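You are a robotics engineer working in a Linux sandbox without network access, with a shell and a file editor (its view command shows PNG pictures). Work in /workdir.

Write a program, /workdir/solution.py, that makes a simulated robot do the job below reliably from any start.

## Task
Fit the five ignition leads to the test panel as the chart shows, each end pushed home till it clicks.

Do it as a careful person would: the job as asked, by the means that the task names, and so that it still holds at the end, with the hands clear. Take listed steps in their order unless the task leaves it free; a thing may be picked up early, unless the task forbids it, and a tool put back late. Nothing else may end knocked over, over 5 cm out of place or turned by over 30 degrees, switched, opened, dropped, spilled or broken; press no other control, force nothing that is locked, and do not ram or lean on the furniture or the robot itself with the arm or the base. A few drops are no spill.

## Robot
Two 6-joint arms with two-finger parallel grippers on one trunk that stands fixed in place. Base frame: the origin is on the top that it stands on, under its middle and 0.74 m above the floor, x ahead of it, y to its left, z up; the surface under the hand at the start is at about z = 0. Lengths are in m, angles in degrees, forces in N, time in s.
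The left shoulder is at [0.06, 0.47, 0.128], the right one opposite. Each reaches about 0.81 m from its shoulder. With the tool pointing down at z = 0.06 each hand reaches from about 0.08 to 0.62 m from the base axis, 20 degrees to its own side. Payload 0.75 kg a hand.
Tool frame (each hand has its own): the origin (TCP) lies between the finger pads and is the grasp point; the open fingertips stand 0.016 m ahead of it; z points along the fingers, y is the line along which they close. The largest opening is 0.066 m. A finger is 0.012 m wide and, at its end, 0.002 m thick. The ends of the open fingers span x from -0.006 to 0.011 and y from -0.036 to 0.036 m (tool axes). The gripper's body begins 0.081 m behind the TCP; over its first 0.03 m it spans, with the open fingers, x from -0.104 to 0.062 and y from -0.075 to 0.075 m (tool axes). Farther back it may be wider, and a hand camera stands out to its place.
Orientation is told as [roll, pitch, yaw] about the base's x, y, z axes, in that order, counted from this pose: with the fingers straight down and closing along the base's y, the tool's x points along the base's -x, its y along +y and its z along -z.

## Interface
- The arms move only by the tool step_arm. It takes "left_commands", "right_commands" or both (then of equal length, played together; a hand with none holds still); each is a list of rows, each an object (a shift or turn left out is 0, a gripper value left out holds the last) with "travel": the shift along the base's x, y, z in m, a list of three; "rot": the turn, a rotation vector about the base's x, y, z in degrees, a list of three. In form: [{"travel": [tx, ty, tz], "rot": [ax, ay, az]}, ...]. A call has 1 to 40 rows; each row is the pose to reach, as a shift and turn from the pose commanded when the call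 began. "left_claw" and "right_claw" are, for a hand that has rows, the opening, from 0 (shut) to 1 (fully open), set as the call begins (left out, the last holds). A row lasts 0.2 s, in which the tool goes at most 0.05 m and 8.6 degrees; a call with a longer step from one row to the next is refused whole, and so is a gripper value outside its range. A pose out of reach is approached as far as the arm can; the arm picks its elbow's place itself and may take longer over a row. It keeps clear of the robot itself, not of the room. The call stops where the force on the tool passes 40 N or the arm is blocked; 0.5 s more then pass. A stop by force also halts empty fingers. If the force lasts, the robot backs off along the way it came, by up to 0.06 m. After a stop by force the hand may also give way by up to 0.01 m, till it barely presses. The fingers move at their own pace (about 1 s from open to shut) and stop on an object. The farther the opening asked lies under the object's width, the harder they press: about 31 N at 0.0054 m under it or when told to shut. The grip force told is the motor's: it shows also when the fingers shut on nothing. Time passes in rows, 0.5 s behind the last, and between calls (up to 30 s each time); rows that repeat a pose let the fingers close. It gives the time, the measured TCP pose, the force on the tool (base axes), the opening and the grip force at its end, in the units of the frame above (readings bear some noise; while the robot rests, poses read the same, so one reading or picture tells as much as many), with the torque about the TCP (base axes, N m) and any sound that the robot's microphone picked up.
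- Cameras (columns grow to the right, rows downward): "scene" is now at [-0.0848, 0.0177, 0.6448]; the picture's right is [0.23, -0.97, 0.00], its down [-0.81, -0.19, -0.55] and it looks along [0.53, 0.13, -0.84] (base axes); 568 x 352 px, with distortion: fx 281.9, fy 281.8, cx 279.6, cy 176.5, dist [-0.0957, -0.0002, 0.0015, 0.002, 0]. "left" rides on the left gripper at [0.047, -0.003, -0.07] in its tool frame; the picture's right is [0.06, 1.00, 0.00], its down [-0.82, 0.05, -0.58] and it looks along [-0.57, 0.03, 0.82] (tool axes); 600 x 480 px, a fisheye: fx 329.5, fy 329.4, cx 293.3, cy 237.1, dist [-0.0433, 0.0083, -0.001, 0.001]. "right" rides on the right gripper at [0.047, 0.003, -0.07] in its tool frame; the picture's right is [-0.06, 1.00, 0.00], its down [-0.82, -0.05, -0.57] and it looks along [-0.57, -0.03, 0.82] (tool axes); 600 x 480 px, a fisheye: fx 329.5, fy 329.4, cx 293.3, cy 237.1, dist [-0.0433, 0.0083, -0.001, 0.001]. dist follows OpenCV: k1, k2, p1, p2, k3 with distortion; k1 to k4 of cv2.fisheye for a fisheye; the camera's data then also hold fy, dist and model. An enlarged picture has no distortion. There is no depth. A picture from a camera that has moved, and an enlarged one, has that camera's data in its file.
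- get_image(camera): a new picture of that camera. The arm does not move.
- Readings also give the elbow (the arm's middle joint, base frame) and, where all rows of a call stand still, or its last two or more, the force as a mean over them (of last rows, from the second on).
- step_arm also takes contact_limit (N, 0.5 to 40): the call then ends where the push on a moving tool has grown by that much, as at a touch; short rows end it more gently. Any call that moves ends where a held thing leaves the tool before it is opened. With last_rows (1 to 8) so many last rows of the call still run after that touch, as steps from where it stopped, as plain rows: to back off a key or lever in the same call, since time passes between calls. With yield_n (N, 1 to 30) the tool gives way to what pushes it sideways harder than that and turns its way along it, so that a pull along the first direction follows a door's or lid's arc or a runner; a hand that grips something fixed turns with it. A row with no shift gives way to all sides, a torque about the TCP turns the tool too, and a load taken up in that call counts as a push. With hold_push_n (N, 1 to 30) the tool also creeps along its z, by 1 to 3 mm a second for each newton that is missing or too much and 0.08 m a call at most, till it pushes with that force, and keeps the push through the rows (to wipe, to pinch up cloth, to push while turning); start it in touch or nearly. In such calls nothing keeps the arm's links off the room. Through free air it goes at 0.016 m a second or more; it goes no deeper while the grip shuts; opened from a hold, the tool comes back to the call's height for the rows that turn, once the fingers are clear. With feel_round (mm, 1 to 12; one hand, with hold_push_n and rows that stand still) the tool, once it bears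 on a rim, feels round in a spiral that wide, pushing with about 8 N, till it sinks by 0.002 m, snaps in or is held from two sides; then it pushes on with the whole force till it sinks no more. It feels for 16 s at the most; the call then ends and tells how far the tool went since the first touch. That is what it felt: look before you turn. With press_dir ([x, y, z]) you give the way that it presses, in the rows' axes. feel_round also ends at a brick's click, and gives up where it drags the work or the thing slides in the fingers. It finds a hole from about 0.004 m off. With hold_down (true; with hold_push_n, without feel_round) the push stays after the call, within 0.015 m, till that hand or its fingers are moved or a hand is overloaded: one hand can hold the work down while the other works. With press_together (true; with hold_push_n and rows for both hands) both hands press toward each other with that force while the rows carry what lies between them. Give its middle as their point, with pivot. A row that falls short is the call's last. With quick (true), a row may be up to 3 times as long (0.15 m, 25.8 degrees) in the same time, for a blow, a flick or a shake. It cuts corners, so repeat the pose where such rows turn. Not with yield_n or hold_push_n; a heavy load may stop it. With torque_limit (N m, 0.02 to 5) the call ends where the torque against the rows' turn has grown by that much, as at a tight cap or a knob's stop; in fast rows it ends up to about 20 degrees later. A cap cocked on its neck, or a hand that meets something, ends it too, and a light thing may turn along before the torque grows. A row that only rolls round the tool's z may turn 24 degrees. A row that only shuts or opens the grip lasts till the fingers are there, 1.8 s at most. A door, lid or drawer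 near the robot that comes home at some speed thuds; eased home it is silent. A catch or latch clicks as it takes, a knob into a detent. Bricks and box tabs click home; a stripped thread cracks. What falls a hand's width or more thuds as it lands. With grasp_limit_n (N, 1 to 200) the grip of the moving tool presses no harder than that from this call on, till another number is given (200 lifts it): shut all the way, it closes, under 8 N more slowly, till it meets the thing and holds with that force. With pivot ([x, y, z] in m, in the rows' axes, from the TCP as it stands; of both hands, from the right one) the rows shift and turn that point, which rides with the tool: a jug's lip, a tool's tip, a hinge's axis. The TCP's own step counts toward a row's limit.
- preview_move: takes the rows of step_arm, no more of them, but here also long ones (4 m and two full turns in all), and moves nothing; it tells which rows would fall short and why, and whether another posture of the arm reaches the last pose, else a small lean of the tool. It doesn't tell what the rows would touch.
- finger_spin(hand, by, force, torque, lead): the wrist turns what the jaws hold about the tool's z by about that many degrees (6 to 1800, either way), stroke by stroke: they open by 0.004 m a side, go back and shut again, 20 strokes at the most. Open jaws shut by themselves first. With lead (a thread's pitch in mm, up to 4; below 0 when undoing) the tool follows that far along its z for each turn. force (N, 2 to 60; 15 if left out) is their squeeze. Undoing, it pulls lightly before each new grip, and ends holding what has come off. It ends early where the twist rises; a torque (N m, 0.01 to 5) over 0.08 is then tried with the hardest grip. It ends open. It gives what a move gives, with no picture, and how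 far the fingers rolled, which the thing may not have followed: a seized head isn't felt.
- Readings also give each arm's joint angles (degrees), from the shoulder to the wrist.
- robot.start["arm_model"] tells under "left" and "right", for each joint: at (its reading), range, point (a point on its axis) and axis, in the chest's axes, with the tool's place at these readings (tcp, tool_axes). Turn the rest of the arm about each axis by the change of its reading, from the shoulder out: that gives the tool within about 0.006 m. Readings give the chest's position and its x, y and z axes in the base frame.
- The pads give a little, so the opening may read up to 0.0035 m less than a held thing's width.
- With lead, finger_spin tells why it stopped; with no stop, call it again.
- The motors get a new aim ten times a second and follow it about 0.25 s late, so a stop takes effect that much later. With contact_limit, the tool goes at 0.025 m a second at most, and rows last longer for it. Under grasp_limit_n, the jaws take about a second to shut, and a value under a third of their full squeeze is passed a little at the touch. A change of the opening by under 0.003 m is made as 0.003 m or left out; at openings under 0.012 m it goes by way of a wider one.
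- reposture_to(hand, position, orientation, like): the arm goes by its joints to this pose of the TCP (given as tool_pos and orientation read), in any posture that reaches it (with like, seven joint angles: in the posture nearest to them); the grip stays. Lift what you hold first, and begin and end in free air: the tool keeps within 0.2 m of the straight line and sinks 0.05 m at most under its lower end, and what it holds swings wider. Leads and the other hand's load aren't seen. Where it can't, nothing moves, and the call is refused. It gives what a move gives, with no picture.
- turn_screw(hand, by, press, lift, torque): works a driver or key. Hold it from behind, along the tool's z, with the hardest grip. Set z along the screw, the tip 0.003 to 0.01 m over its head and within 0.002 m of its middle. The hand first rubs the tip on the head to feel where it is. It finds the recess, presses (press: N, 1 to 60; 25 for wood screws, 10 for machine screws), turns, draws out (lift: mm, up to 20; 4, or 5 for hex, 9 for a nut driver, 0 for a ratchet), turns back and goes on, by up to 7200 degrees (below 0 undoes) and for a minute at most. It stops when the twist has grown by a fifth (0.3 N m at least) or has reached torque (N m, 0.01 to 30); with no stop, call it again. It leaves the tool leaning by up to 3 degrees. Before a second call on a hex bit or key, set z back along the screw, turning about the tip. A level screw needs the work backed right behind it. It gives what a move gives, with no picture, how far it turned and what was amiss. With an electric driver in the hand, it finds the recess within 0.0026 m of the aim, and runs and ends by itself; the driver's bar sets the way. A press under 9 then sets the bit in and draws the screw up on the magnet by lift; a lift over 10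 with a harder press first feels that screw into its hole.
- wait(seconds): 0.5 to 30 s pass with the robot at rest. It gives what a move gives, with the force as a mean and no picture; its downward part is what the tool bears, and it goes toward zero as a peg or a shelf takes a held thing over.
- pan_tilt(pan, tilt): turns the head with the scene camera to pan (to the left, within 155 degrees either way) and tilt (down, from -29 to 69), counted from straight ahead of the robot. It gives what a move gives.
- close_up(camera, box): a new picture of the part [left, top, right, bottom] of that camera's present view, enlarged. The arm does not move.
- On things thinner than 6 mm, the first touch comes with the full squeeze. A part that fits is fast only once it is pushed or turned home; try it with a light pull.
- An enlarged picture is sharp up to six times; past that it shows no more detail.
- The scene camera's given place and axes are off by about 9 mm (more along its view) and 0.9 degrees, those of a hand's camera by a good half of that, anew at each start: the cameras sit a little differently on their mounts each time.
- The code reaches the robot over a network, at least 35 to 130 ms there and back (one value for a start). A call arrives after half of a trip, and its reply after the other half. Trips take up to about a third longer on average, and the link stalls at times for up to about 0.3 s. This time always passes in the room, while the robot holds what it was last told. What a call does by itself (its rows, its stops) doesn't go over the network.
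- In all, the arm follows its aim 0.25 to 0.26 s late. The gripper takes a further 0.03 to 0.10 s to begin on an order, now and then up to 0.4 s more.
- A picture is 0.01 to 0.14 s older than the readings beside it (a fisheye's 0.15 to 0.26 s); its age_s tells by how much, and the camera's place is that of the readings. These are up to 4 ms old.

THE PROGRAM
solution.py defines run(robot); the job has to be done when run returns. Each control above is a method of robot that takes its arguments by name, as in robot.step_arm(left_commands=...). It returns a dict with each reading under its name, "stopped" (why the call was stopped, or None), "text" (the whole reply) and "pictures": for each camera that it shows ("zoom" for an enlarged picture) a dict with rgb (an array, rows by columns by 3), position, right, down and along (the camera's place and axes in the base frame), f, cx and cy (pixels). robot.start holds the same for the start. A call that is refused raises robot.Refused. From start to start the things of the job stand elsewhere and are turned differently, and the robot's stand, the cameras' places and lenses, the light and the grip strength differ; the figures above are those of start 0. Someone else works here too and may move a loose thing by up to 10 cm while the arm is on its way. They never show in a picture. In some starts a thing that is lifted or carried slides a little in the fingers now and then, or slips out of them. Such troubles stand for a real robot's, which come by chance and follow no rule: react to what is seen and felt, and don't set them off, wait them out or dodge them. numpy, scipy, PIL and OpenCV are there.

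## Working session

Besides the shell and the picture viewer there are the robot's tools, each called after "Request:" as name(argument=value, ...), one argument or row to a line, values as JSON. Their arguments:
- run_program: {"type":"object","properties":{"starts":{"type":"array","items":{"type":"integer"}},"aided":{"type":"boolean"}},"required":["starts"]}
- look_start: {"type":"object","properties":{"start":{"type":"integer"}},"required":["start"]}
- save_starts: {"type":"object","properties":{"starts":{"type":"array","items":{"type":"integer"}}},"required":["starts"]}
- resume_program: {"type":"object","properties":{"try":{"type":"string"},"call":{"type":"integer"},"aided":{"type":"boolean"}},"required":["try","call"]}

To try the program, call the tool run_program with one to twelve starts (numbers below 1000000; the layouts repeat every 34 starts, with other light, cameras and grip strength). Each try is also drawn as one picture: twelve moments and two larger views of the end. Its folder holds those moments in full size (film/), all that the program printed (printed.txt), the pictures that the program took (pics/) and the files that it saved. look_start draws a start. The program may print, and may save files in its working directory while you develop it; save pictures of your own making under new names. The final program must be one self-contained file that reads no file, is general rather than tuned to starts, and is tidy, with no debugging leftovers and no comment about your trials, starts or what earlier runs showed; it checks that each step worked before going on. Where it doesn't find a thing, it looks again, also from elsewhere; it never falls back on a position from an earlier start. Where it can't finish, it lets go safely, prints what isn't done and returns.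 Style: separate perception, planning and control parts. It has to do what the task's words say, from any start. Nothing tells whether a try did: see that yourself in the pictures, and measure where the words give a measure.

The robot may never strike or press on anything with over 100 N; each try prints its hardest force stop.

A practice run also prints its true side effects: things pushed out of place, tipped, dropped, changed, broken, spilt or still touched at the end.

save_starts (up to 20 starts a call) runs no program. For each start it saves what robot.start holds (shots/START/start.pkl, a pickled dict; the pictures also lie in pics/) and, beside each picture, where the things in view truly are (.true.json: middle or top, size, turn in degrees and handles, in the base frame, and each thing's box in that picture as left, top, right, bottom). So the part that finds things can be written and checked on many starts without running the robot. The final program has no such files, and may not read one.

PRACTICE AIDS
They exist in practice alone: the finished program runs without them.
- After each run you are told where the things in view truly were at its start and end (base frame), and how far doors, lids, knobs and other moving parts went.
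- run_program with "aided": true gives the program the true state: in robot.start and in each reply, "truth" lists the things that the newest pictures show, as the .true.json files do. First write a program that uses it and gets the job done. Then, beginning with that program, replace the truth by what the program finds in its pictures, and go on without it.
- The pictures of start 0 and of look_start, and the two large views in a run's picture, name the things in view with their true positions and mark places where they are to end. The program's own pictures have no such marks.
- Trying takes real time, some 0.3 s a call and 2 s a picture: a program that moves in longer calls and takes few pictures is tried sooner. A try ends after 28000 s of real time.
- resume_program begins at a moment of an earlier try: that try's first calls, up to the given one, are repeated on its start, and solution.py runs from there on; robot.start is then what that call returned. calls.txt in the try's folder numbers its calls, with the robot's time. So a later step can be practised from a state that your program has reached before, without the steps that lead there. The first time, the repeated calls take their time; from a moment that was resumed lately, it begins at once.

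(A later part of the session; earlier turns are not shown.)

```bash
cd /workdir && ls && ls dev src && wc -l src/*.py && cat src/i_task.py
```

```text
__pycache__
dev
pics
runs
shots
solution.py
src
start0
view
dev:
_j.py
all_src.py
b1.py
ba1.pkl
ba1.py
base0.py
build.sh
c1.py
calls.py
dec.py
dump.py
e10.py
e11.py
e12.py
e13.py
e14.py
e15.py
e16.py
e17.py
e18.py
e2.py
e3.py
e4.py
e5.py
e6.py
e7.py
e8.py
e9.py
ed.py
ell.py
fing.py
fitlib.py
fits.py
g1.py
hv.py
jump.py
jump.sh
k1.pkl
k1.py
k2.py
k3.pkl
k3.py
k4.py
k5.py
k6.py
k7.py
last.py
lay.py
lay2.py
lay3.py
lib.py
logproxy.py
lv.py
mont.py
names.py
o1.py
old_g_control.txt
old_h_task.txt
ov1.pkl
ov1.py
ov2.py
ov3.py
ov4.py
p1.py
p2.py
p3.py
panels.pkl
panels.py
pics.py
prof.py
prof2.py
r1.py
resume.py
s1.py
s2.py
s3.py
s4.py
s5.py
smoke.py
src023
src026
src028
src029
src031
src032
sv
sv.py
sv2.py
sv3.py
svcache.py
svlib.py
svp.py
svshow.py
t1.py
t2.py
t3.py
t4.py
t5.py
t6.py
tiles.py
tl.py
v1.py
x1.py

src:
a_geometry.py
b_parts.py
bb_kinematics.py
c_panel.py
d_leads.py
f_planning.py
g_control.py
h_look.py
i_task.py
   153 src/a_geometry.py
   116 src/b_parts.py
    75 src/bb_kinematics.py
   243 src/c_panel.py
   406 src/d_leads.py
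   398 src/f_planning.py
   248 src/g_control.py
   261 src/h_look.py
   390 src/i_task.py
  2290 total
# ======================================================================================
# The job
# ======================================================================================


def note(*words):  # DEV
    print(*words)  # DEV


@dataclass
class End:
    """A plug that is to be fitted; partner is the socket that holds the lead's other end already, if any."""
    hand: str
    kind: str
    socket: str
    partner: str


@dataclass
class Candidate:
    """A lying plug that may serve as an end, and what speaks against fitting it and against laying it elsewhere."""
    end: End
    plug: Plug
    costs: np.ndarray
    rest: Rest
    sure: bool = True


@dataclass
class Choice:
    """Which arm takes a plug and how, whether it only lays the plug elsewhere, and what speaks against that."""
    candidate: Candidate
    arm: Arm
    grip: Grip
    shifting: bool
    cost: float


class Job:
    CRUISE = 0.15
    STANDS_OUT = 4.5 * MM
    HOPELESS = 8.5     # the cost of a second end beyond which its lead is better begun anew
    TRIES, LOOKS, PRESSES, RESTARTS = 12, 4, 4, 2
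    AIMS = (0, 0), (0, 0), (0, 1.5), (0, -1.5), (1.5, 0), (-1.5, 0)

    def __init__(self, robot):
        self.arms = {hand: Arm(robot, hand) for hand in SIDES}
        self.lookout = Lookout(robot, self.arms)
        self.room = None
        self.missed = []     # the plugs that were tried since the last one was fitted, and how
        self.restarts = dict.fromkeys(SOCKETS, 0)
        self.short = {}      # by how much the plugs that have not clicked stand out of their sockets

    # ---- deciding

    def leads_to_fit(self):
        """The open ends of each lead that is not yet fitted, with the half-fitted leads first."""
        plugged = {} if self.room is None else self.room.plugged
        leads = [[End(hand, kind, socket, other if other in plugged else None)
                  for (kind, socket), (_, other) in (ends, ends[::-1]) if socket not in plugged] for hand, ends in CHART]
        return sorted(filter(None, leads), key=len)

    def clearest_survey(self, end):
        """Look at the bench, and from elsewhere too as long as it is in doubt which plugs belong together."""
        half_fitted = [lead[0].partner for lead in self.leads_to_fit() if lead[0].partner]
        surveys = []
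        for look in range(self.LOOKS):
            survey = self.lookout.survey(self.arms[end.hand], half_fitted, look)
            if survey.sure(end.partner) if end.partner else survey.complete and not survey.single:
                return survey
            surveys.append(survey)
        if end.partner:
            return max(surveys, key=lambda survey: survey.margins[end.partner])
        return max(surveys, key=lambda survey: 3 * len(survey.leads) + len(survey.single))

    def candidates(self, ends):
        """The plugs that may serve as one of these ends."""
        first, survey = ends[0], self.clearest_survey(ends[0])
        if first.partner:
            return [self.second_end(first, survey)] if first.partner in survey.free else []
        leads = [lead for lead in survey.leads if CABLE_OF[lead.ends[0].kind] == CABLE_OF[first.kind]]
        under = self.lookout.undermost(leads)
        found = [self.first_end(ends, plug, None, 2.0) for plug in survey.single if CABLE_OF[plug.kind] == CABLE_OF[first.kind]]
        for lead in leads:
            swept = sum(self.room.swept(lead, first.socket, np.vstack(other.parts)) for other in leads if other is not lead)
            tangle = 10 * (lead in under) + 5 * np.sqrt(swept)
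            found += [self.first_end(ends, plug, mate, tangle) for plug, mate in (lead.ends, lead.ends[::-1])]
        return found

    def first_end(self, ends, plug, mate, tangle):
        """Leads are taken from the proper hand's side: first those before the panel, and such as drag no other along.

        A lead is begun at the end that leaves the other trailing outward, clear of the fitted leads.
        If it lies badly for that, it is towed outward by the trailing end.
        """
        room, side = self.room, SIDES[ends[0].hand]
        end = next(end for end in ends if end.kind == plug.kind)
        both = [plug] if mate is None else [plug, mate]
        outward = [room.outward(each.middle, side) for each in both]
        cost = tangle + 8 * abs(min(outward)) + 20 * (max(outward) < -0.05) + 6 * (not any(map(room.in_front, both)))
        covered = any(room.under_leads(each, 25 * MM) for each in both)
        inner = mate is None or side * (mate.middle - plug.middle) @ (np.cross(Z_AXIS, plug.axis) + 0.7 * Y_AXIS) > 0
        if not inner if plug.kind == "grey" else end is not ends[0]:
            reach = max(outward) + 0.25 if covered or mate is None else min(max(outward) + 0.13, 0.42)
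            return Candidate(end, plug, cost + np.array([14, 4]), Rest(reach))
        socket = room.outward(room.seated(end.kind, end.socket).tip, side)
        cramped = covered or mate is not None and outward[1] < socket + 30 * MM
        costs = [8, 9] if cramped else [0, 6] if inner else [4.8, 9]
        return Candidate(end, plug, cost + np.array(costs), Rest(tether=mate and mate.rear))

    def second_end(self, end, survey):
        plug = survey.free[end.partner]
        cost = self.HOPELESS * (survey.doubtful(end.partner) or self.room.under_leads(plug, 10 * MM, but=end.partner))
        return Candidate(end, plug, cost + np.array([0, 5]), self.tethered(end), survey.sure(end.partner))

    def tethered(self, end):
        return Rest(tether=self.room.seated(PLUG_FOR[end.partner], end.partner).rear)

    def choose(self, candidates, arms, sight, caution):
        """The best grip on one of these plugs, for fitting it or else for laying it elsewhere; or None.

        Caution is the cost of a grip that, as far as the sight shows, would catch another lead as well.
        """
        options = [(candidate.costs[shifting] + shifting * len(self.missed) + 3 * (arm.hand != candidate.end.hand)
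                    + sum(same_place(candidate.plug, plug) * (2 + 2 * (way == (arm, shifting))) for plug, way in self.missed),
                    candidate, arm, shifting) for candidate in candidates for arm in arms for shifting in (0, 1)]
        choices = []
        for handicap, candidate, arm, shifting in sorted(options, key=lambda option: option[0]):
            if any(choice.cost < handicap for choice in choices):
                break
            kind, socket = candidate.plug.kind, candidate.end.socket
            for holds in shifting_holds(kind) if shifting else [fitting_holds(self.room, arm.model, arm.side, kind, socket)]:
                grip = plan_grip(self.room, arm.model, candidate.plug, holds)
                if grip is not None:
                    grip = place_fingers(grip, sight)
                    choices.append(Choice(candidate, arm, grip, shifting, handicap + grip.cost + caution * grip.crowding))
        return min(choices, key=lambda choice: choice.cost, default=None)

    # ---- handling

    def approach(self, choice):
        """Hover over the plug, and choose anew by what is seen from there, until the hand is where the grip begins."""
        arm = choice.arm
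        arm.travel(self.room, choice.grip.hover, self.CRUISE, opening=38 * MM)
        for slack in (24 * MM, 6 * MM, 6 * MM):
            plug, finder = self.lookout.lying_plug(arm, choice.grip.plug, slack)
            choice = self.choose([replace(choice.candidate, plug=plug)], [arm], finder, caution=12)
            if choice is None:
                raise Setback("the plug cannot be gripped where it lies")
            miss = arm.pose.to(choice.grip.hover)
            if norm(miss[:2]) < 10 * MM and abs(miss[2]) < 15 * MM and norm(miss[3:]) < 0.15:
                break
            arm.go(choice.grip.hover)
        note("  grip", choice.grip.pitch, choice.grip.roll, choice.grip.depth, np.array(choice.grip.gaps) * 1000, round(choice.grip.crowding, 2), round(choice.cost, 2), "SHIFT" * choice.shifting)  # DEV
        return choice

    def pick(self, arm, grip):
        """Take the plug and lift it. Anything else that the fingers catch is let go on the spot."""
        arm.go(grip.above, opening=grip.opening)
        if norm(arm.pose.to(grip.above)[:2]) > 2 * MM:
            arm.go(grip.above)
        arm.go(grip.pose.moved(-1.5 * MM * Z_AXIS), pace=8 * MM)
        note("  down", grip.pose.to(arm.pose)[:3] * 1000, arm.force)  # DEV
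        arm.grip(0.0)
        note("  shut", arm.opening)  # DEV
        if grip.holds(arm.opening):
            arm.held = grip.plug.seen_from(grip.centred)
        else:
            arm.grip(grip.opening + 4 * MM)
        arm.go(grip.above, pace=8 * MM)
        arm.go(grip.hover, pace=10 * MM)
        if arm.held is None or not grip.holds(arm.opening):
            arm.held = None
            raise Setback("the fingers have not caught the plug alone")

    def planned_fit(self, arm, socket, *rolls):
        fit = plan_fit(self.room, arm.model, arm.side, arm.held, socket, *rolls)
        if fit is None:
            raise Setback("the plug cannot be fitted as it is held")
        return fit

    def fit(self, arm, socket):
        """Carry the held plug to its socket, push it home and let go of it."""
        seated = self.room.seated(arm.held.kind, socket)
        nose = seated.shape.nose
        fit = self.planned_fit(arm, socket)
        arm.travel(self.room, fit.drawn(nose + 40 * MM, 25 * MM), self.CRUISE, pace=30 * MM)
        for aside, above in self.AIMS:
            arm.go(fit.drawn(nose + 22 * MM))
            self.lookout.measure_hold(arm, at_socket=True)
            fit = self.planned_fit(arm, socket, (fit.roll - 5, fit.roll, fit.roll + 5))
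            fit = replace(fit, pose=fit.drawn(0, above * MM).moved(aside * MM * fit.pose.R[:, 1]))
            note("  fit", socket, fit.roll, round(fit.cost, 2), aside, above)  # DEV
            insertion = Insertion(arm, fit, seated, arm.held)
            if insertion.enter():
                insertion.push_home()
            if insertion.deep or not insertion.withdraw():
                self.note_fitted(insertion, socket)
                return self.leave(insertion)
        raise Setback(f"the plug does not go home in socket {socket}")

    def note_fitted(self, insertion, socket):
        self.room.plugged[socket], self.short[socket] = PLUG_FOR[socket], max(insertion.nose - insertion.depth, 2 * MM)
        if insertion.clicked:
            del self.short[socket]

    def note_empty(self, socket):
        del self.room.plugged[socket]
        self.short.pop(socket, None)

    def leave(self, insertion):
        """Let go of a plug that is in its socket."""
        arm = insertion.arm
        arm.relax()
        arm.held = None
        arm.grip(release_opening(insertion.held.kind))
        arm.go(arm.pose.moved(45 * MM * insertion.fit.up - 10 * MM * insertion.inward), pace=10 * MM)
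        note("   off", arm.force)  # DEV

    def retakes(self, socket, arms):
        """For each of these arms that can take the plug in this socket, the work on it."""
        seated = self.room.seated(PLUG_FOR[socket], socket)
        insertions = []
        for arm in arms:
            holds = fitting_holds(self.room, arm.model, arm.side, seated.kind, socket)
            if holds:
                held = usual_hold(seated.kind, min(holds, key=lambda hold: hold[3])[0])
                insertions.append(Insertion(arm, plan_fit(self.room, arm.model, arm.side, held, socket), seated, held))
        if not insertions:
            raise Setback(f"no hand can take the plug in socket {socket}")
        return insertions

    def retake(self, insertion, gap):
        """Grip a plug that stands out of its socket by this much."""
        arm, fit = insertion.arm, insertion.fit
        arm.travel(self.room, fit.drawn(gap + 10 * MM, 45 * MM), self.CRUISE, release_opening(insertion.held.kind) + MM)
        for up in (20 * MM, 0, 0):
            arm.go(fit.drawn(gap, up), pace=6 * MM)
        note("   at", *insertion.where())  # DEV
        arm.grip(0.0)

    def press(self, socket, number):
        """Take a plug anew that stands short of home, first with the arm that pushes harder there, and push on."""
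        mouth = self.room.panel.apply(SOCKETS[socket])
        insertions = self.retakes(socket, sorted(self.arms.values(), key=lambda arm: arm.weakness(mouth)))
        insertion = insertions[number % len(insertions)]
        note(insertion.arm.hand, "PRESS", socket, insertion.fit.roll, self.short[socket])  # DEV
        try:
            self.retake(insertion, self.short[socket])
            insertion.push_home()
            self.note_fitted(insertion, socket)
        finally:
            self.leave(insertion)

    def unplug(self, arm, socket, rest):
        """Pull a plug out of its socket and lay it down."""
        self.restarts[socket] += 1
        insertion, = self.retakes(socket, [arm])
        note(arm.hand, "UNPLUG", socket, insertion.fit.roll)  # DEV
        try:
            self.retake(insertion, self.short.get(socket, 0.0))
            if not insertion.withdraw():
                raise Setback(f"the plug does not come out of socket {socket}")
        except Setback:
            self.leave(insertion)
            raise
        self.note_empty(socket)
        arm.held, self.missed, self.lookout.untouched = insertion.held, [], []
        self.lay_aside(arm, rest)

    def put_down(self, arm, rest):
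        """Let go of the held plug just over a free spot."""
        pose = plan_rest(self.room, arm.model, self.lookout.bench, arm.held, arm.side, rest)
        if pose is not None:
            arm.travel(self.room, pose.moved(40 * MM * Z_AXIS), min(arm.pose.p[2] + 0.06, self.CRUISE), pace=30 * MM)
            arm.go(pose.moved(14 * MM * Z_AXIS), pace=8 * MM)

    def let_go(self, arm):
        arm.held = None
        arm.grip(30 * MM)
        if arm.pose.p[2] < HOVER:
            arm.go(arm.pose.moved(25 * MM * Z_AXIS), pace=12 * MM)

    def lay_aside(self, arm, rest):
        """Leave the hand empty, whatever it holds."""
        try:
            arm.relax()
            if arm.held is not None and arm.opening > 1.5 * MM:
                self.put_down(arm, rest)
        except Setback as setback:
            print(f"Letting go where the hand is: {setback}")
        self.let_go(arm)

    # ---- the whole

    def prepare(self):
        for arm in self.arms.values():
            arm.follow(line(arm.model, arm.angles, arm.model.posture(arm.parking)), opening=36 * MM)
        self.room = self.lookout.find_panel()
        for arm in self.arms.values():
            self.lookout.calibrate(arm)

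    def attempt(self, ends):
        """One try at a lead: look, take a plug, and fit it or lay it where it can be taken better.

        A half-fitted lead whose free end cannot be told or taken is pulled out and towed into the open.
        """
        choice, first = self.choose(self.candidates(ends), self.arms.values(), self.lookout.bench, caution=1.5), ends[0]
        hopeless = choice is None or choice.cost > self.HOPELESS
        if hopeless and first.partner and self.restarts[first.partner] < self.RESTARTS:
            return self.unplug(self.arms[first.hand], first.partner, Rest(outward=0.38))
        if choice is None:
            raise Setback("no plug for it is seen that can be gripped")
        arm, candidate = choice.arm, choice.candidate
        note(arm.hand, candidate.plug.kind, candidate.end.socket, self.room.panel.local(candidate.plug.tip) * 1000, round(yaw_of(candidate.plug.axis)), "SHIFT" * choice.shifting, round(choice.cost, 1))  # DEV
        try:
            choice = self.approach(choice)
            self.pick(arm, choice.grip)
            if not choice.shifting:
                self.lookout.measure_hold(arm)
                self.fit(arm, candidate.end.socket)
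        finally:
            if candidate.end.socket in self.room.plugged:
                self.missed = []
            else:
                self.missed.append((candidate.plug, (arm, choice.shifting)))
                self.lay_aside(arm, candidate.rest)
        if not self.missed and not candidate.sure:
            self.check_wiring(arm, first)

    def check_wiring(self, arm, end):
        """Take a second end out again if it turns out to belong to another lead."""
        if self.lookout.runs_to_bench(arm, [end.socket, end.partner]):
            print(f"Sockets {end.partner} and {end.socket} seem to hold two different leads.")
            if self.restarts[end.socket] < self.RESTARTS:
                self.unplug(arm, end.socket, self.tethered(end))

    def review(self, ends):
        """Bring what is known of the fitted plugs, and of these ends, into line with what is seen."""
        sockets = {*self.room.plugged, *(end.socket for end in ends)}
        gaps = self.lookout.plug_gaps({socket: kind for socket, kind in PLUG_FOR.items() if socket in sockets})
        for socket, gap in gaps.items():
            if socket not in self.room.plugged or gap > self.STANDS_OUT:
                self.room.plugged[socket], self.short[socket] = PLUG_FOR[socket], gap
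        for socket in [socket for socket in self.room.plugged if socket not in gaps]:
            print(f"The plug is no longer in socket {socket}.")
            self.note_empty(socket)

    def work(self):
        tries, presses = dict.fromkeys(SOCKETS, 0), dict.fromkeys(SOCKETS, 0)
        while True:
            short = [socket for socket in self.short if presses[socket] < self.PRESSES]
            leads = [ends for ends in self.leads_to_fit() if tries[ends[0].socket] < self.TRIES]
            if not short and not leads:
                return
            socket = short[0] if short else leads[0][0].socket
            try:
                if short:
                    presses[socket] += 1
                    self.press(socket, presses[socket] - 1)
                else:
                    tries[socket] += 1
                    self.attempt(leads[0])
            except Setback as setback:
                print(f"Setback at socket {socket}: {setback}")
                note("SETBACK", setback)  # DEV
            self.review([] if short else leads[0])

    def finish(self):
        """Leave the hands open and clear, and tell what is not done."""
        for arm in self.arms.values():
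            try:
                if arm.held is not None:
                    self.let_go(arm)
                if self.room is not None:
                    arm.park(self.room)
            except Setback as setback:
                print(f"The {arm.hand} arm stays where it is: {setback}")
        left = [end.socket for lead in self.leads_to_fit() for end in lead] + list(self.short)
        print(f"Not done: no plug is home in {', '.join(left)}." if left else "All five leads are fitted.")


def run(robot):
    job = Job(robot)
    try:
        job.prepare()
        job.work()
    except Setback as setback:
        print(f"Giving up: {setback}")
    job.finish()
```

```bash
cd /workdir && cat src/h_look.py
```

```text
# ======================================================================================
# Looking: taking the pictures that perception works on
# ======================================================================================


def zoom_box(view, points, margin):
    pixels = view.project(np.reshape(points, (-1, 3)))
    low = np.clip(pixels.min(0) - margin, 0, view.size - 40)
    high = np.clip(pixels.max(0) + margin, low + 40, view.size)
    return [int(value) for value in (*low, *high)]


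@dataclass
class Survey:
    """The plugs on the bench."""
    free: dict          # the free end for each socket that holds a half-fitted lead
    leads: list         # the leads that lie there with both ends
    single: list        # the plugs whose other end is not known
    margins: dict       # by how much each free end is likelier than any other plug
    complete: bool      # whether as many plugs are seen as are left

    def doubtful(self, socket):
        return self.margins[socket] < (2.5 if self.complete else 5)

    def sure(self, socket):
        return self.margins[socket] > (6 if self.complete else 14)


class Lookout:
    """Finds the panel, calibrates the arms on it, and keeps track of the leads."""

    FINGER_BOX, HELD_BOX, BENCH_BOX = [170, 100, 430, 360], [170, 80, 430, 340], [60, 0, 540, 330]
    WIDEST_ZOOM = 480
    HALF_BENCH = np.array([(0, 0, 0), (0.66, 0, 0), (0.66, 0.64, 0), (0.16, 0.58, 0)])
    # For calibration: sideways from the panel's middle, distance, yaw and roll.
    VIEWPOINTS = [(0.02, 0.2, -10, 0), (0.06, 0.2, 0, 10), (0.0, 0.16, -30, 0), (0.03, 0.15, 0, 30), (0.07, 0.15, 10, 0)]
    # For a second look at the bench: the hand's place, from the panel's middle toward its own side.
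    STATIONS = [(-0.13, 0.1), (-0.16, 0.3), (-0.16, 0.0)]

    def __init__(self, robot, arms):
        self.robot, self.arms = robot, arms
        self.room = self.scene = self.bench = None
        self.traced = []        # the leads that were last seen lying with both ends
        self.untouched = []     # the plugs as they lay before the half-fitted lead was begun

    def scene_picture(self, points, margin=0):
        reply = self.robot.close_up(camera="scene", box=zoom_box(self.scene, points, margin))
        return View(reply["pictures"]["zoom"], self.scene.pose)

    def hand_picture(self, arm, box, tool):
        """The sharpest picture of a box, with the camera placed for this pose of the tool, and the fingers' mask."""
        if box[2] - box[0] > self.WIDEST_ZOOM:
            view = View(self.robot.get_image(camera=arm.hand)["pictures"][arm.hand], tool @ arm.mount)
        else:
            view = View(self.robot.close_up(camera=arm.hand, box=box)["pictures"]["zoom"], tool @ arm.mount)
        return view, finger_mask(view, tool, arm.opening)

    def clear_view(self):
        for arm in self.arms.values():
            arm.park(self.room)

    # ---- the panel

    def find_panel(self):
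        """Place the panel by its sockets, and the scene camera by the panel."""
        for pan, tilt in ((0, 60), (5, 56), (-5, 63), (0, 52)):
            self.robot.pan_tilt(pan=pan, tilt=tilt)
            self.scene = View(self.robot.get_image(camera="scene")["pictures"]["scene"])
            guess = guess_panel(self.scene)
            view = self.scene_picture(guess.apply(list(SOCKETS.values())), 10)
            seen = sight_sockets(view, blank(view), guess, list(SOCKETS), 30 * MM, (0.03, 0.02))
            if seen is not None and len(seen.names) >= 7:
                place = view.pose @ seen.camera.inverse()
                panel = Pose(place.apply(SOCKETS["middle"]) * [1, 1, 0], turn(rotvec(place.R) * Z_AXIS))
                self.scene, self.room = self.scene.at(panel @ seen.camera), Room(panel)
                note("panel", panel.p * 1000, yaw_of(panel.R[:, 0]), len(seen.names))  # DEV
                return self.room
        raise Setback("the test panel is not to be seen")

    def sight(self, arm, view, hidden, slack, doubt, least):
        """Improve the arm's calibration by the open sockets in one of its pictures; False if too few are seen."""
        names = [name for name in SOCKETS if name not in self.room.plugged]
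        fill_hulls(hidden, view, [plug_hull(plug) for plug in self.room.fitted_plugs()])
        seen = sight_sockets(view, hidden, self.room.panel, names, slack, doubt)
        if seen is None or len(seen.names) < least:
            note("  no sighting", seen and seen.names)  # DEV
            return False
        centre, before = seen.points.mean(0), arm.pose  # DEV
        arm.calibration.add(arm.angles, arm.mount, seen)
        note("  sighted", seen.names if len(seen.names) < 4 else len(seen.names), (arm.pose.apply(before.local(self.room.panel.apply(centre))) - self.room.panel.apply(centre)) * 1000)  # DEV
        return True

    def viewpoint(self, arm, aside, distance, yaw, roll):
        """A pose from which the hand's camera sees that part of the panel above the fingertips, or None."""
        panel = self.room.panel
        for lean in range(roll, 50, 10):
            R = panel.R @ tool_axes(arm.side * yaw, 35, -arm.side * lean)
            sight = R @ turn(-0.26 * Y_AXIS) @ Z_AXIS
            pose = Pose(panel.apply([0, 0.04 + arm.side * aside, 0.075]) - distance * sight - R @ arm.mount.p, R)
            if arm.model.posture(pose.moved(0.015 * Z_AXIS)) is not None:
                return pose
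        return None

    def locate_hand_camera(self, arm):
        """Find the camera's place on the hand from the fingers, against one background or another."""
        for shift in ((0, 0, 0), (0.04, -0.1 * arm.side, -0.06), (-0.03, -0.16 * arm.side, -0.1)):
            if any(shift):
                arm.go(arm.parking.moved(shift))
            view, _ = self.hand_picture(arm, self.FINGER_BOX, ORIGIN)
            mount = locate_camera_on_hand(view, arm.mount, arm.opening)
            note(arm.hand, "mount", mount and arm.mount.to(mount)[:3] * 1000)  # DEV
            if mount is not None:
                return mount
        raise Setback(f"the {arm.hand} camera does not see its fingers")

    def calibrate(self, arm):
        """Learn where the arm truly is by looking at the sockets from several sides."""
        arm.mount = self.locate_hand_camera(arm)
        arm.calibration = Calibration(arm.nominal, self.room.panel)
        places = self.room.panel.apply(list(SOCKETS.values()))
        count = 0
        for number, viewpoint in enumerate(self.VIEWPOINTS * 2):
            pose = self.viewpoint(arm, *viewpoint)
            if pose is None or number >= len(self.VIEWPOINTS) and count >= 4:
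                continue
            arm.travel(self.room, pose, 0.0, opening=FULL_OPENING)
            slack, doubt, least = (14 * MM, (0.006, 0.03), 3) if count else (55 * MM, (0.02, 0.07), 7)
            lens = arm.lens.at(arm.pose @ arm.mount)
            near = places[np.abs(lens.project(places) - lens.centre)[:, 0] < 230]
            box = zoom_box(lens, near, (slack + 8 * MM) * lens.pixels_per_metre(near.mean(0)))
            count += self.sight(arm, *self.hand_picture(arm, box, arm.pose), slack, doubt, least)
        arm.park(self.room)
        if count < 2:
            raise Setback(f"the {arm.hand} camera does not find the sockets")

    def plug_gaps(self, kinds):
        """For those of these sockets that are seen to hold their kind of plug, how far it stands out."""
        self.clear_view()
        view = self.scene_picture(self.room.panel.apply(list(SOCKETS.values()) + [(-0.07, 0, 0.05)]), 10)
        finder = PlugFinder(view, blank(view))
        seen = sight_sockets(view, blank(view), self.room.panel, list(SOCKETS), 3 * MM, (0.001, 0.002))
        gaps = {}
        for socket, kind in kinds.items():
            score, gap = finder.standing_out(self.room.seated(kind, socket))
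            open_hole = seen is not None and socket in seen.names
            if score < 0.4 or gap > 2.5 * MM: note("    gap", socket, round(score, 2), round(gap * 1000), open_hole)  # DEV
            if score > (0.45 if open_hole else 0.25 if socket in self.room.plugged else 0.33):
                gaps[socket] = gap
        return gaps

    # ---- the leads

    def bench_pictures(self, arm, look):
        """The bench from the head; from the second look on, also from one of the hand's stations."""
        self.clear_view()
        solids = self.room.solids() + [solid for other in self.arms.values() for solid in other.solids()]
        views = [self.scene_picture(self.HALF_BENCH * [1, side, 1]) for side in (1, -1)]
        pictures = [(view, fill_hulls(blank(view), view, solids)) for view in views]
        x, y = self.STATIONS[(look - 1) % len(self.STATIONS)]
        pose = look and plan_station(self.room, arm.model, self.room.panel.apply([x, 0.04 + y * arm.side, 0.22]))
        if pose:
            arm.travel(self.room, pose, 0.2, opening=FULL_OPENING)
            view, hidden = self.hand_picture(arm, self.BENCH_BOX, arm.pose)
            hidden[hidden.any(1).argmax() - 5:] = 1
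            pictures.insert(0, (view, fill_hulls(hidden, view, self.room.solids()[1:])))
        return pictures

    def loose_plugs(self):
        """The plugs on the bench, of each kind no more than are left to fit."""
        left = [kind for socket, kind in PLUG_FOR.items() if socket not in self.room.plugged]
        seen = [plug for plug in self.bench.plugs() if self.room.on_bench(plug.tip)]
        return [plug for kind in SHAPES for plug in [plug for plug in seen if plug.kind == kind][:left.count(kind)]]

    def raised_ends(self, sockets):
        return {socket: self.bench.shadow(self.room.seated(PLUG_FOR[socket], socket)) for socket in sockets}

    def survey(self, arm, half_fitted, look):
        """Find the plugs on the bench, and follow the cables from the sockets of the half-fitted leads."""
        self.bench = BenchMap(self.bench_pictures(arm, look))
        plugs, raised = self.loose_plugs(), self.raised_ends(half_fitted)
        if not raised:
            self.untouched = plugs + (self.untouched if look else [])
        options = [self.remembered(lead) if lead.ends[1] in plugs else self.dragged(lead)
                   for lead in self.bench.leads(plugs, list(raised.values()))]
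        gain, leads = best_pairing(options)
        self.traced = [lead for lead in leads
                       if lead.ends[1] in plugs and (lead.cost < UNTRACED or lead.ends[1].kind == "grey")]
        hanging = {socket: lead for socket, end in raised.items() for lead in leads if lead.ends[1] is end}
        margins = {socket: gain - best_pairing([other for other in options if other is not hanging.get(socket)])[0]
                   for socket in raised}
        free = {socket: lead.ends[0] for socket, lead in hanging.items()}
        placed = {*free.values(), *(end for lead in self.traced for end in lead.ends)}
        note("survey", look, len(plugs), "plugs", [round(lead.cost) for lead in leads], np.round(list(margins.values()), 1))  # DEV
        return Survey(free, self.traced, [plug for plug in plugs if plug not in placed],
                      margins, len(plugs) + len(self.room.plugged) == len(SOCKETS))

    def remembered(self, lead):
        """A lead whose ends have not moved is still the one that was traced before."""
        for old in self.traced:
            if all(any(same_place(end, other) for other in old.ends) for end in lead.ends) and old.cost < lead.cost:
                return replace(old, ends=lead.ends)
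        return lead

    def dragged(self, lead):
        """The free end of a half-fitted lead has been dragged along, so a plug that has not moved is hardly it."""
        unmoved = any(same_place(lead.ends[0], plug) for plug in self.untouched)
        return replace(lead, cost=lead.cost + (20 if unmoved else -5))

    def undermost(self, leads):
        """Those of the leads that another one lies on."""
        found = []
        for lead, other in itertools.combinations(leads, 2):
            evidence = 0.0
            for first, second in itertools.product(lead.parts, other.parts):
                for i, j, sine in crossings(first, second):
                    view = self.scene_picture(np.r_[first[i], 0] + grid((X_AXIS, 0.07, 0.07), (Y_AXIS, 0.07, 0.07)))
                    ratio = roughness(view, first, i) / roughness(view, second, j)
                    evidence += ramp(sine, 0.15, 0.7) * np.clip(np.log(ratio), -1, 1)
                    note("    cross", round(sine, 2), round(np.log(ratio), 1))  # DEV
            if evidence: note("  crossing", self.room.panel.local(lead.ends[0].tip)[:2] * 1000, self.room.panel.local(other.ends[0].tip)[:2] * 1000, round(evidence, 1))  # DEV
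            if abs(evidence) > 0.2:
                found.append(lead if evidence > 0 else other)
        return found

    def runs_to_bench(self, arm, sockets):
        """Whether the cables from both of these sockets end in lying plugs that have no mate on the bench."""
        single, raised = self.survey(arm, [], 0).single, list(self.raised_ends(sockets).values())
        leads = best_pairing([lead for lead in self.bench.leads(single, raised) if lead.ends[1] in raised])[1] if single else []
        return len(leads) == 2 and min(lead.cost for lead in leads) < UNTRACED - 10

    def lying_plug(self, arm, guess, slack):
        """The plug under the hovering hand, and the finder that tells what lies round it."""
        box = zoom_box(arm.lens.at(arm.pose @ arm.mount), guess.middle, 150)
        finder = PlugFinder(*self.hand_picture(arm, box, arm.pose))
        plug = finder.lying(guess, slack)
        if plug is None or any(norm(plug.middle - fitted.middle) < 14 * MM for fitted in self.room.fitted_plugs()):
            raise Setback("the plug is no longer where it was seen")
        note("  lying", (plug.middle - guess.middle) * 1000, round(wrap(yaw_of(plug.axis) - yaw_of(guess.axis))), plug.middle * 1000)  # DEV
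        finder.hidden |= Silhouette(finder.view, plug, finder.hidden).mask
        return plug, finder

    def measure_hold(self, arm, at_socket=False):
        """See how the plug sits in the fingers, if need be from higher up; before a socket, also where that is."""
        if arm.opening < 2 * arm.held.shape.radius - 4 * MM:
            raise Setback("the fingers do not hold the plug by its body")
        for lift in (0, 20 * MM, 20 * MM):
            if lift:
                arm.go(arm.pose.moved(lift * Z_AXIS))
            view, hidden = self.hand_picture(arm, self.HELD_BOX, ORIGIN)
            held = PlugFinder(view, hidden).held(arm.held)
            if held is not None:
                break
        else:
            raise Setback("the plug is not seen between the fingers")
        note("  held", arm.opening, (held.tip - arm.held.tip) * 1000, np.degrees(np.cross(arm.held.axis, held.axis)))  # DEV
        arm.held = held
        if at_socket:
            hidden |= Silhouette(view, held, hidden).mask
            self.sight(arm, view.at(arm.pose @ arm.mount), hidden, 4 * MM, (0.002, 0.01), 1)
```

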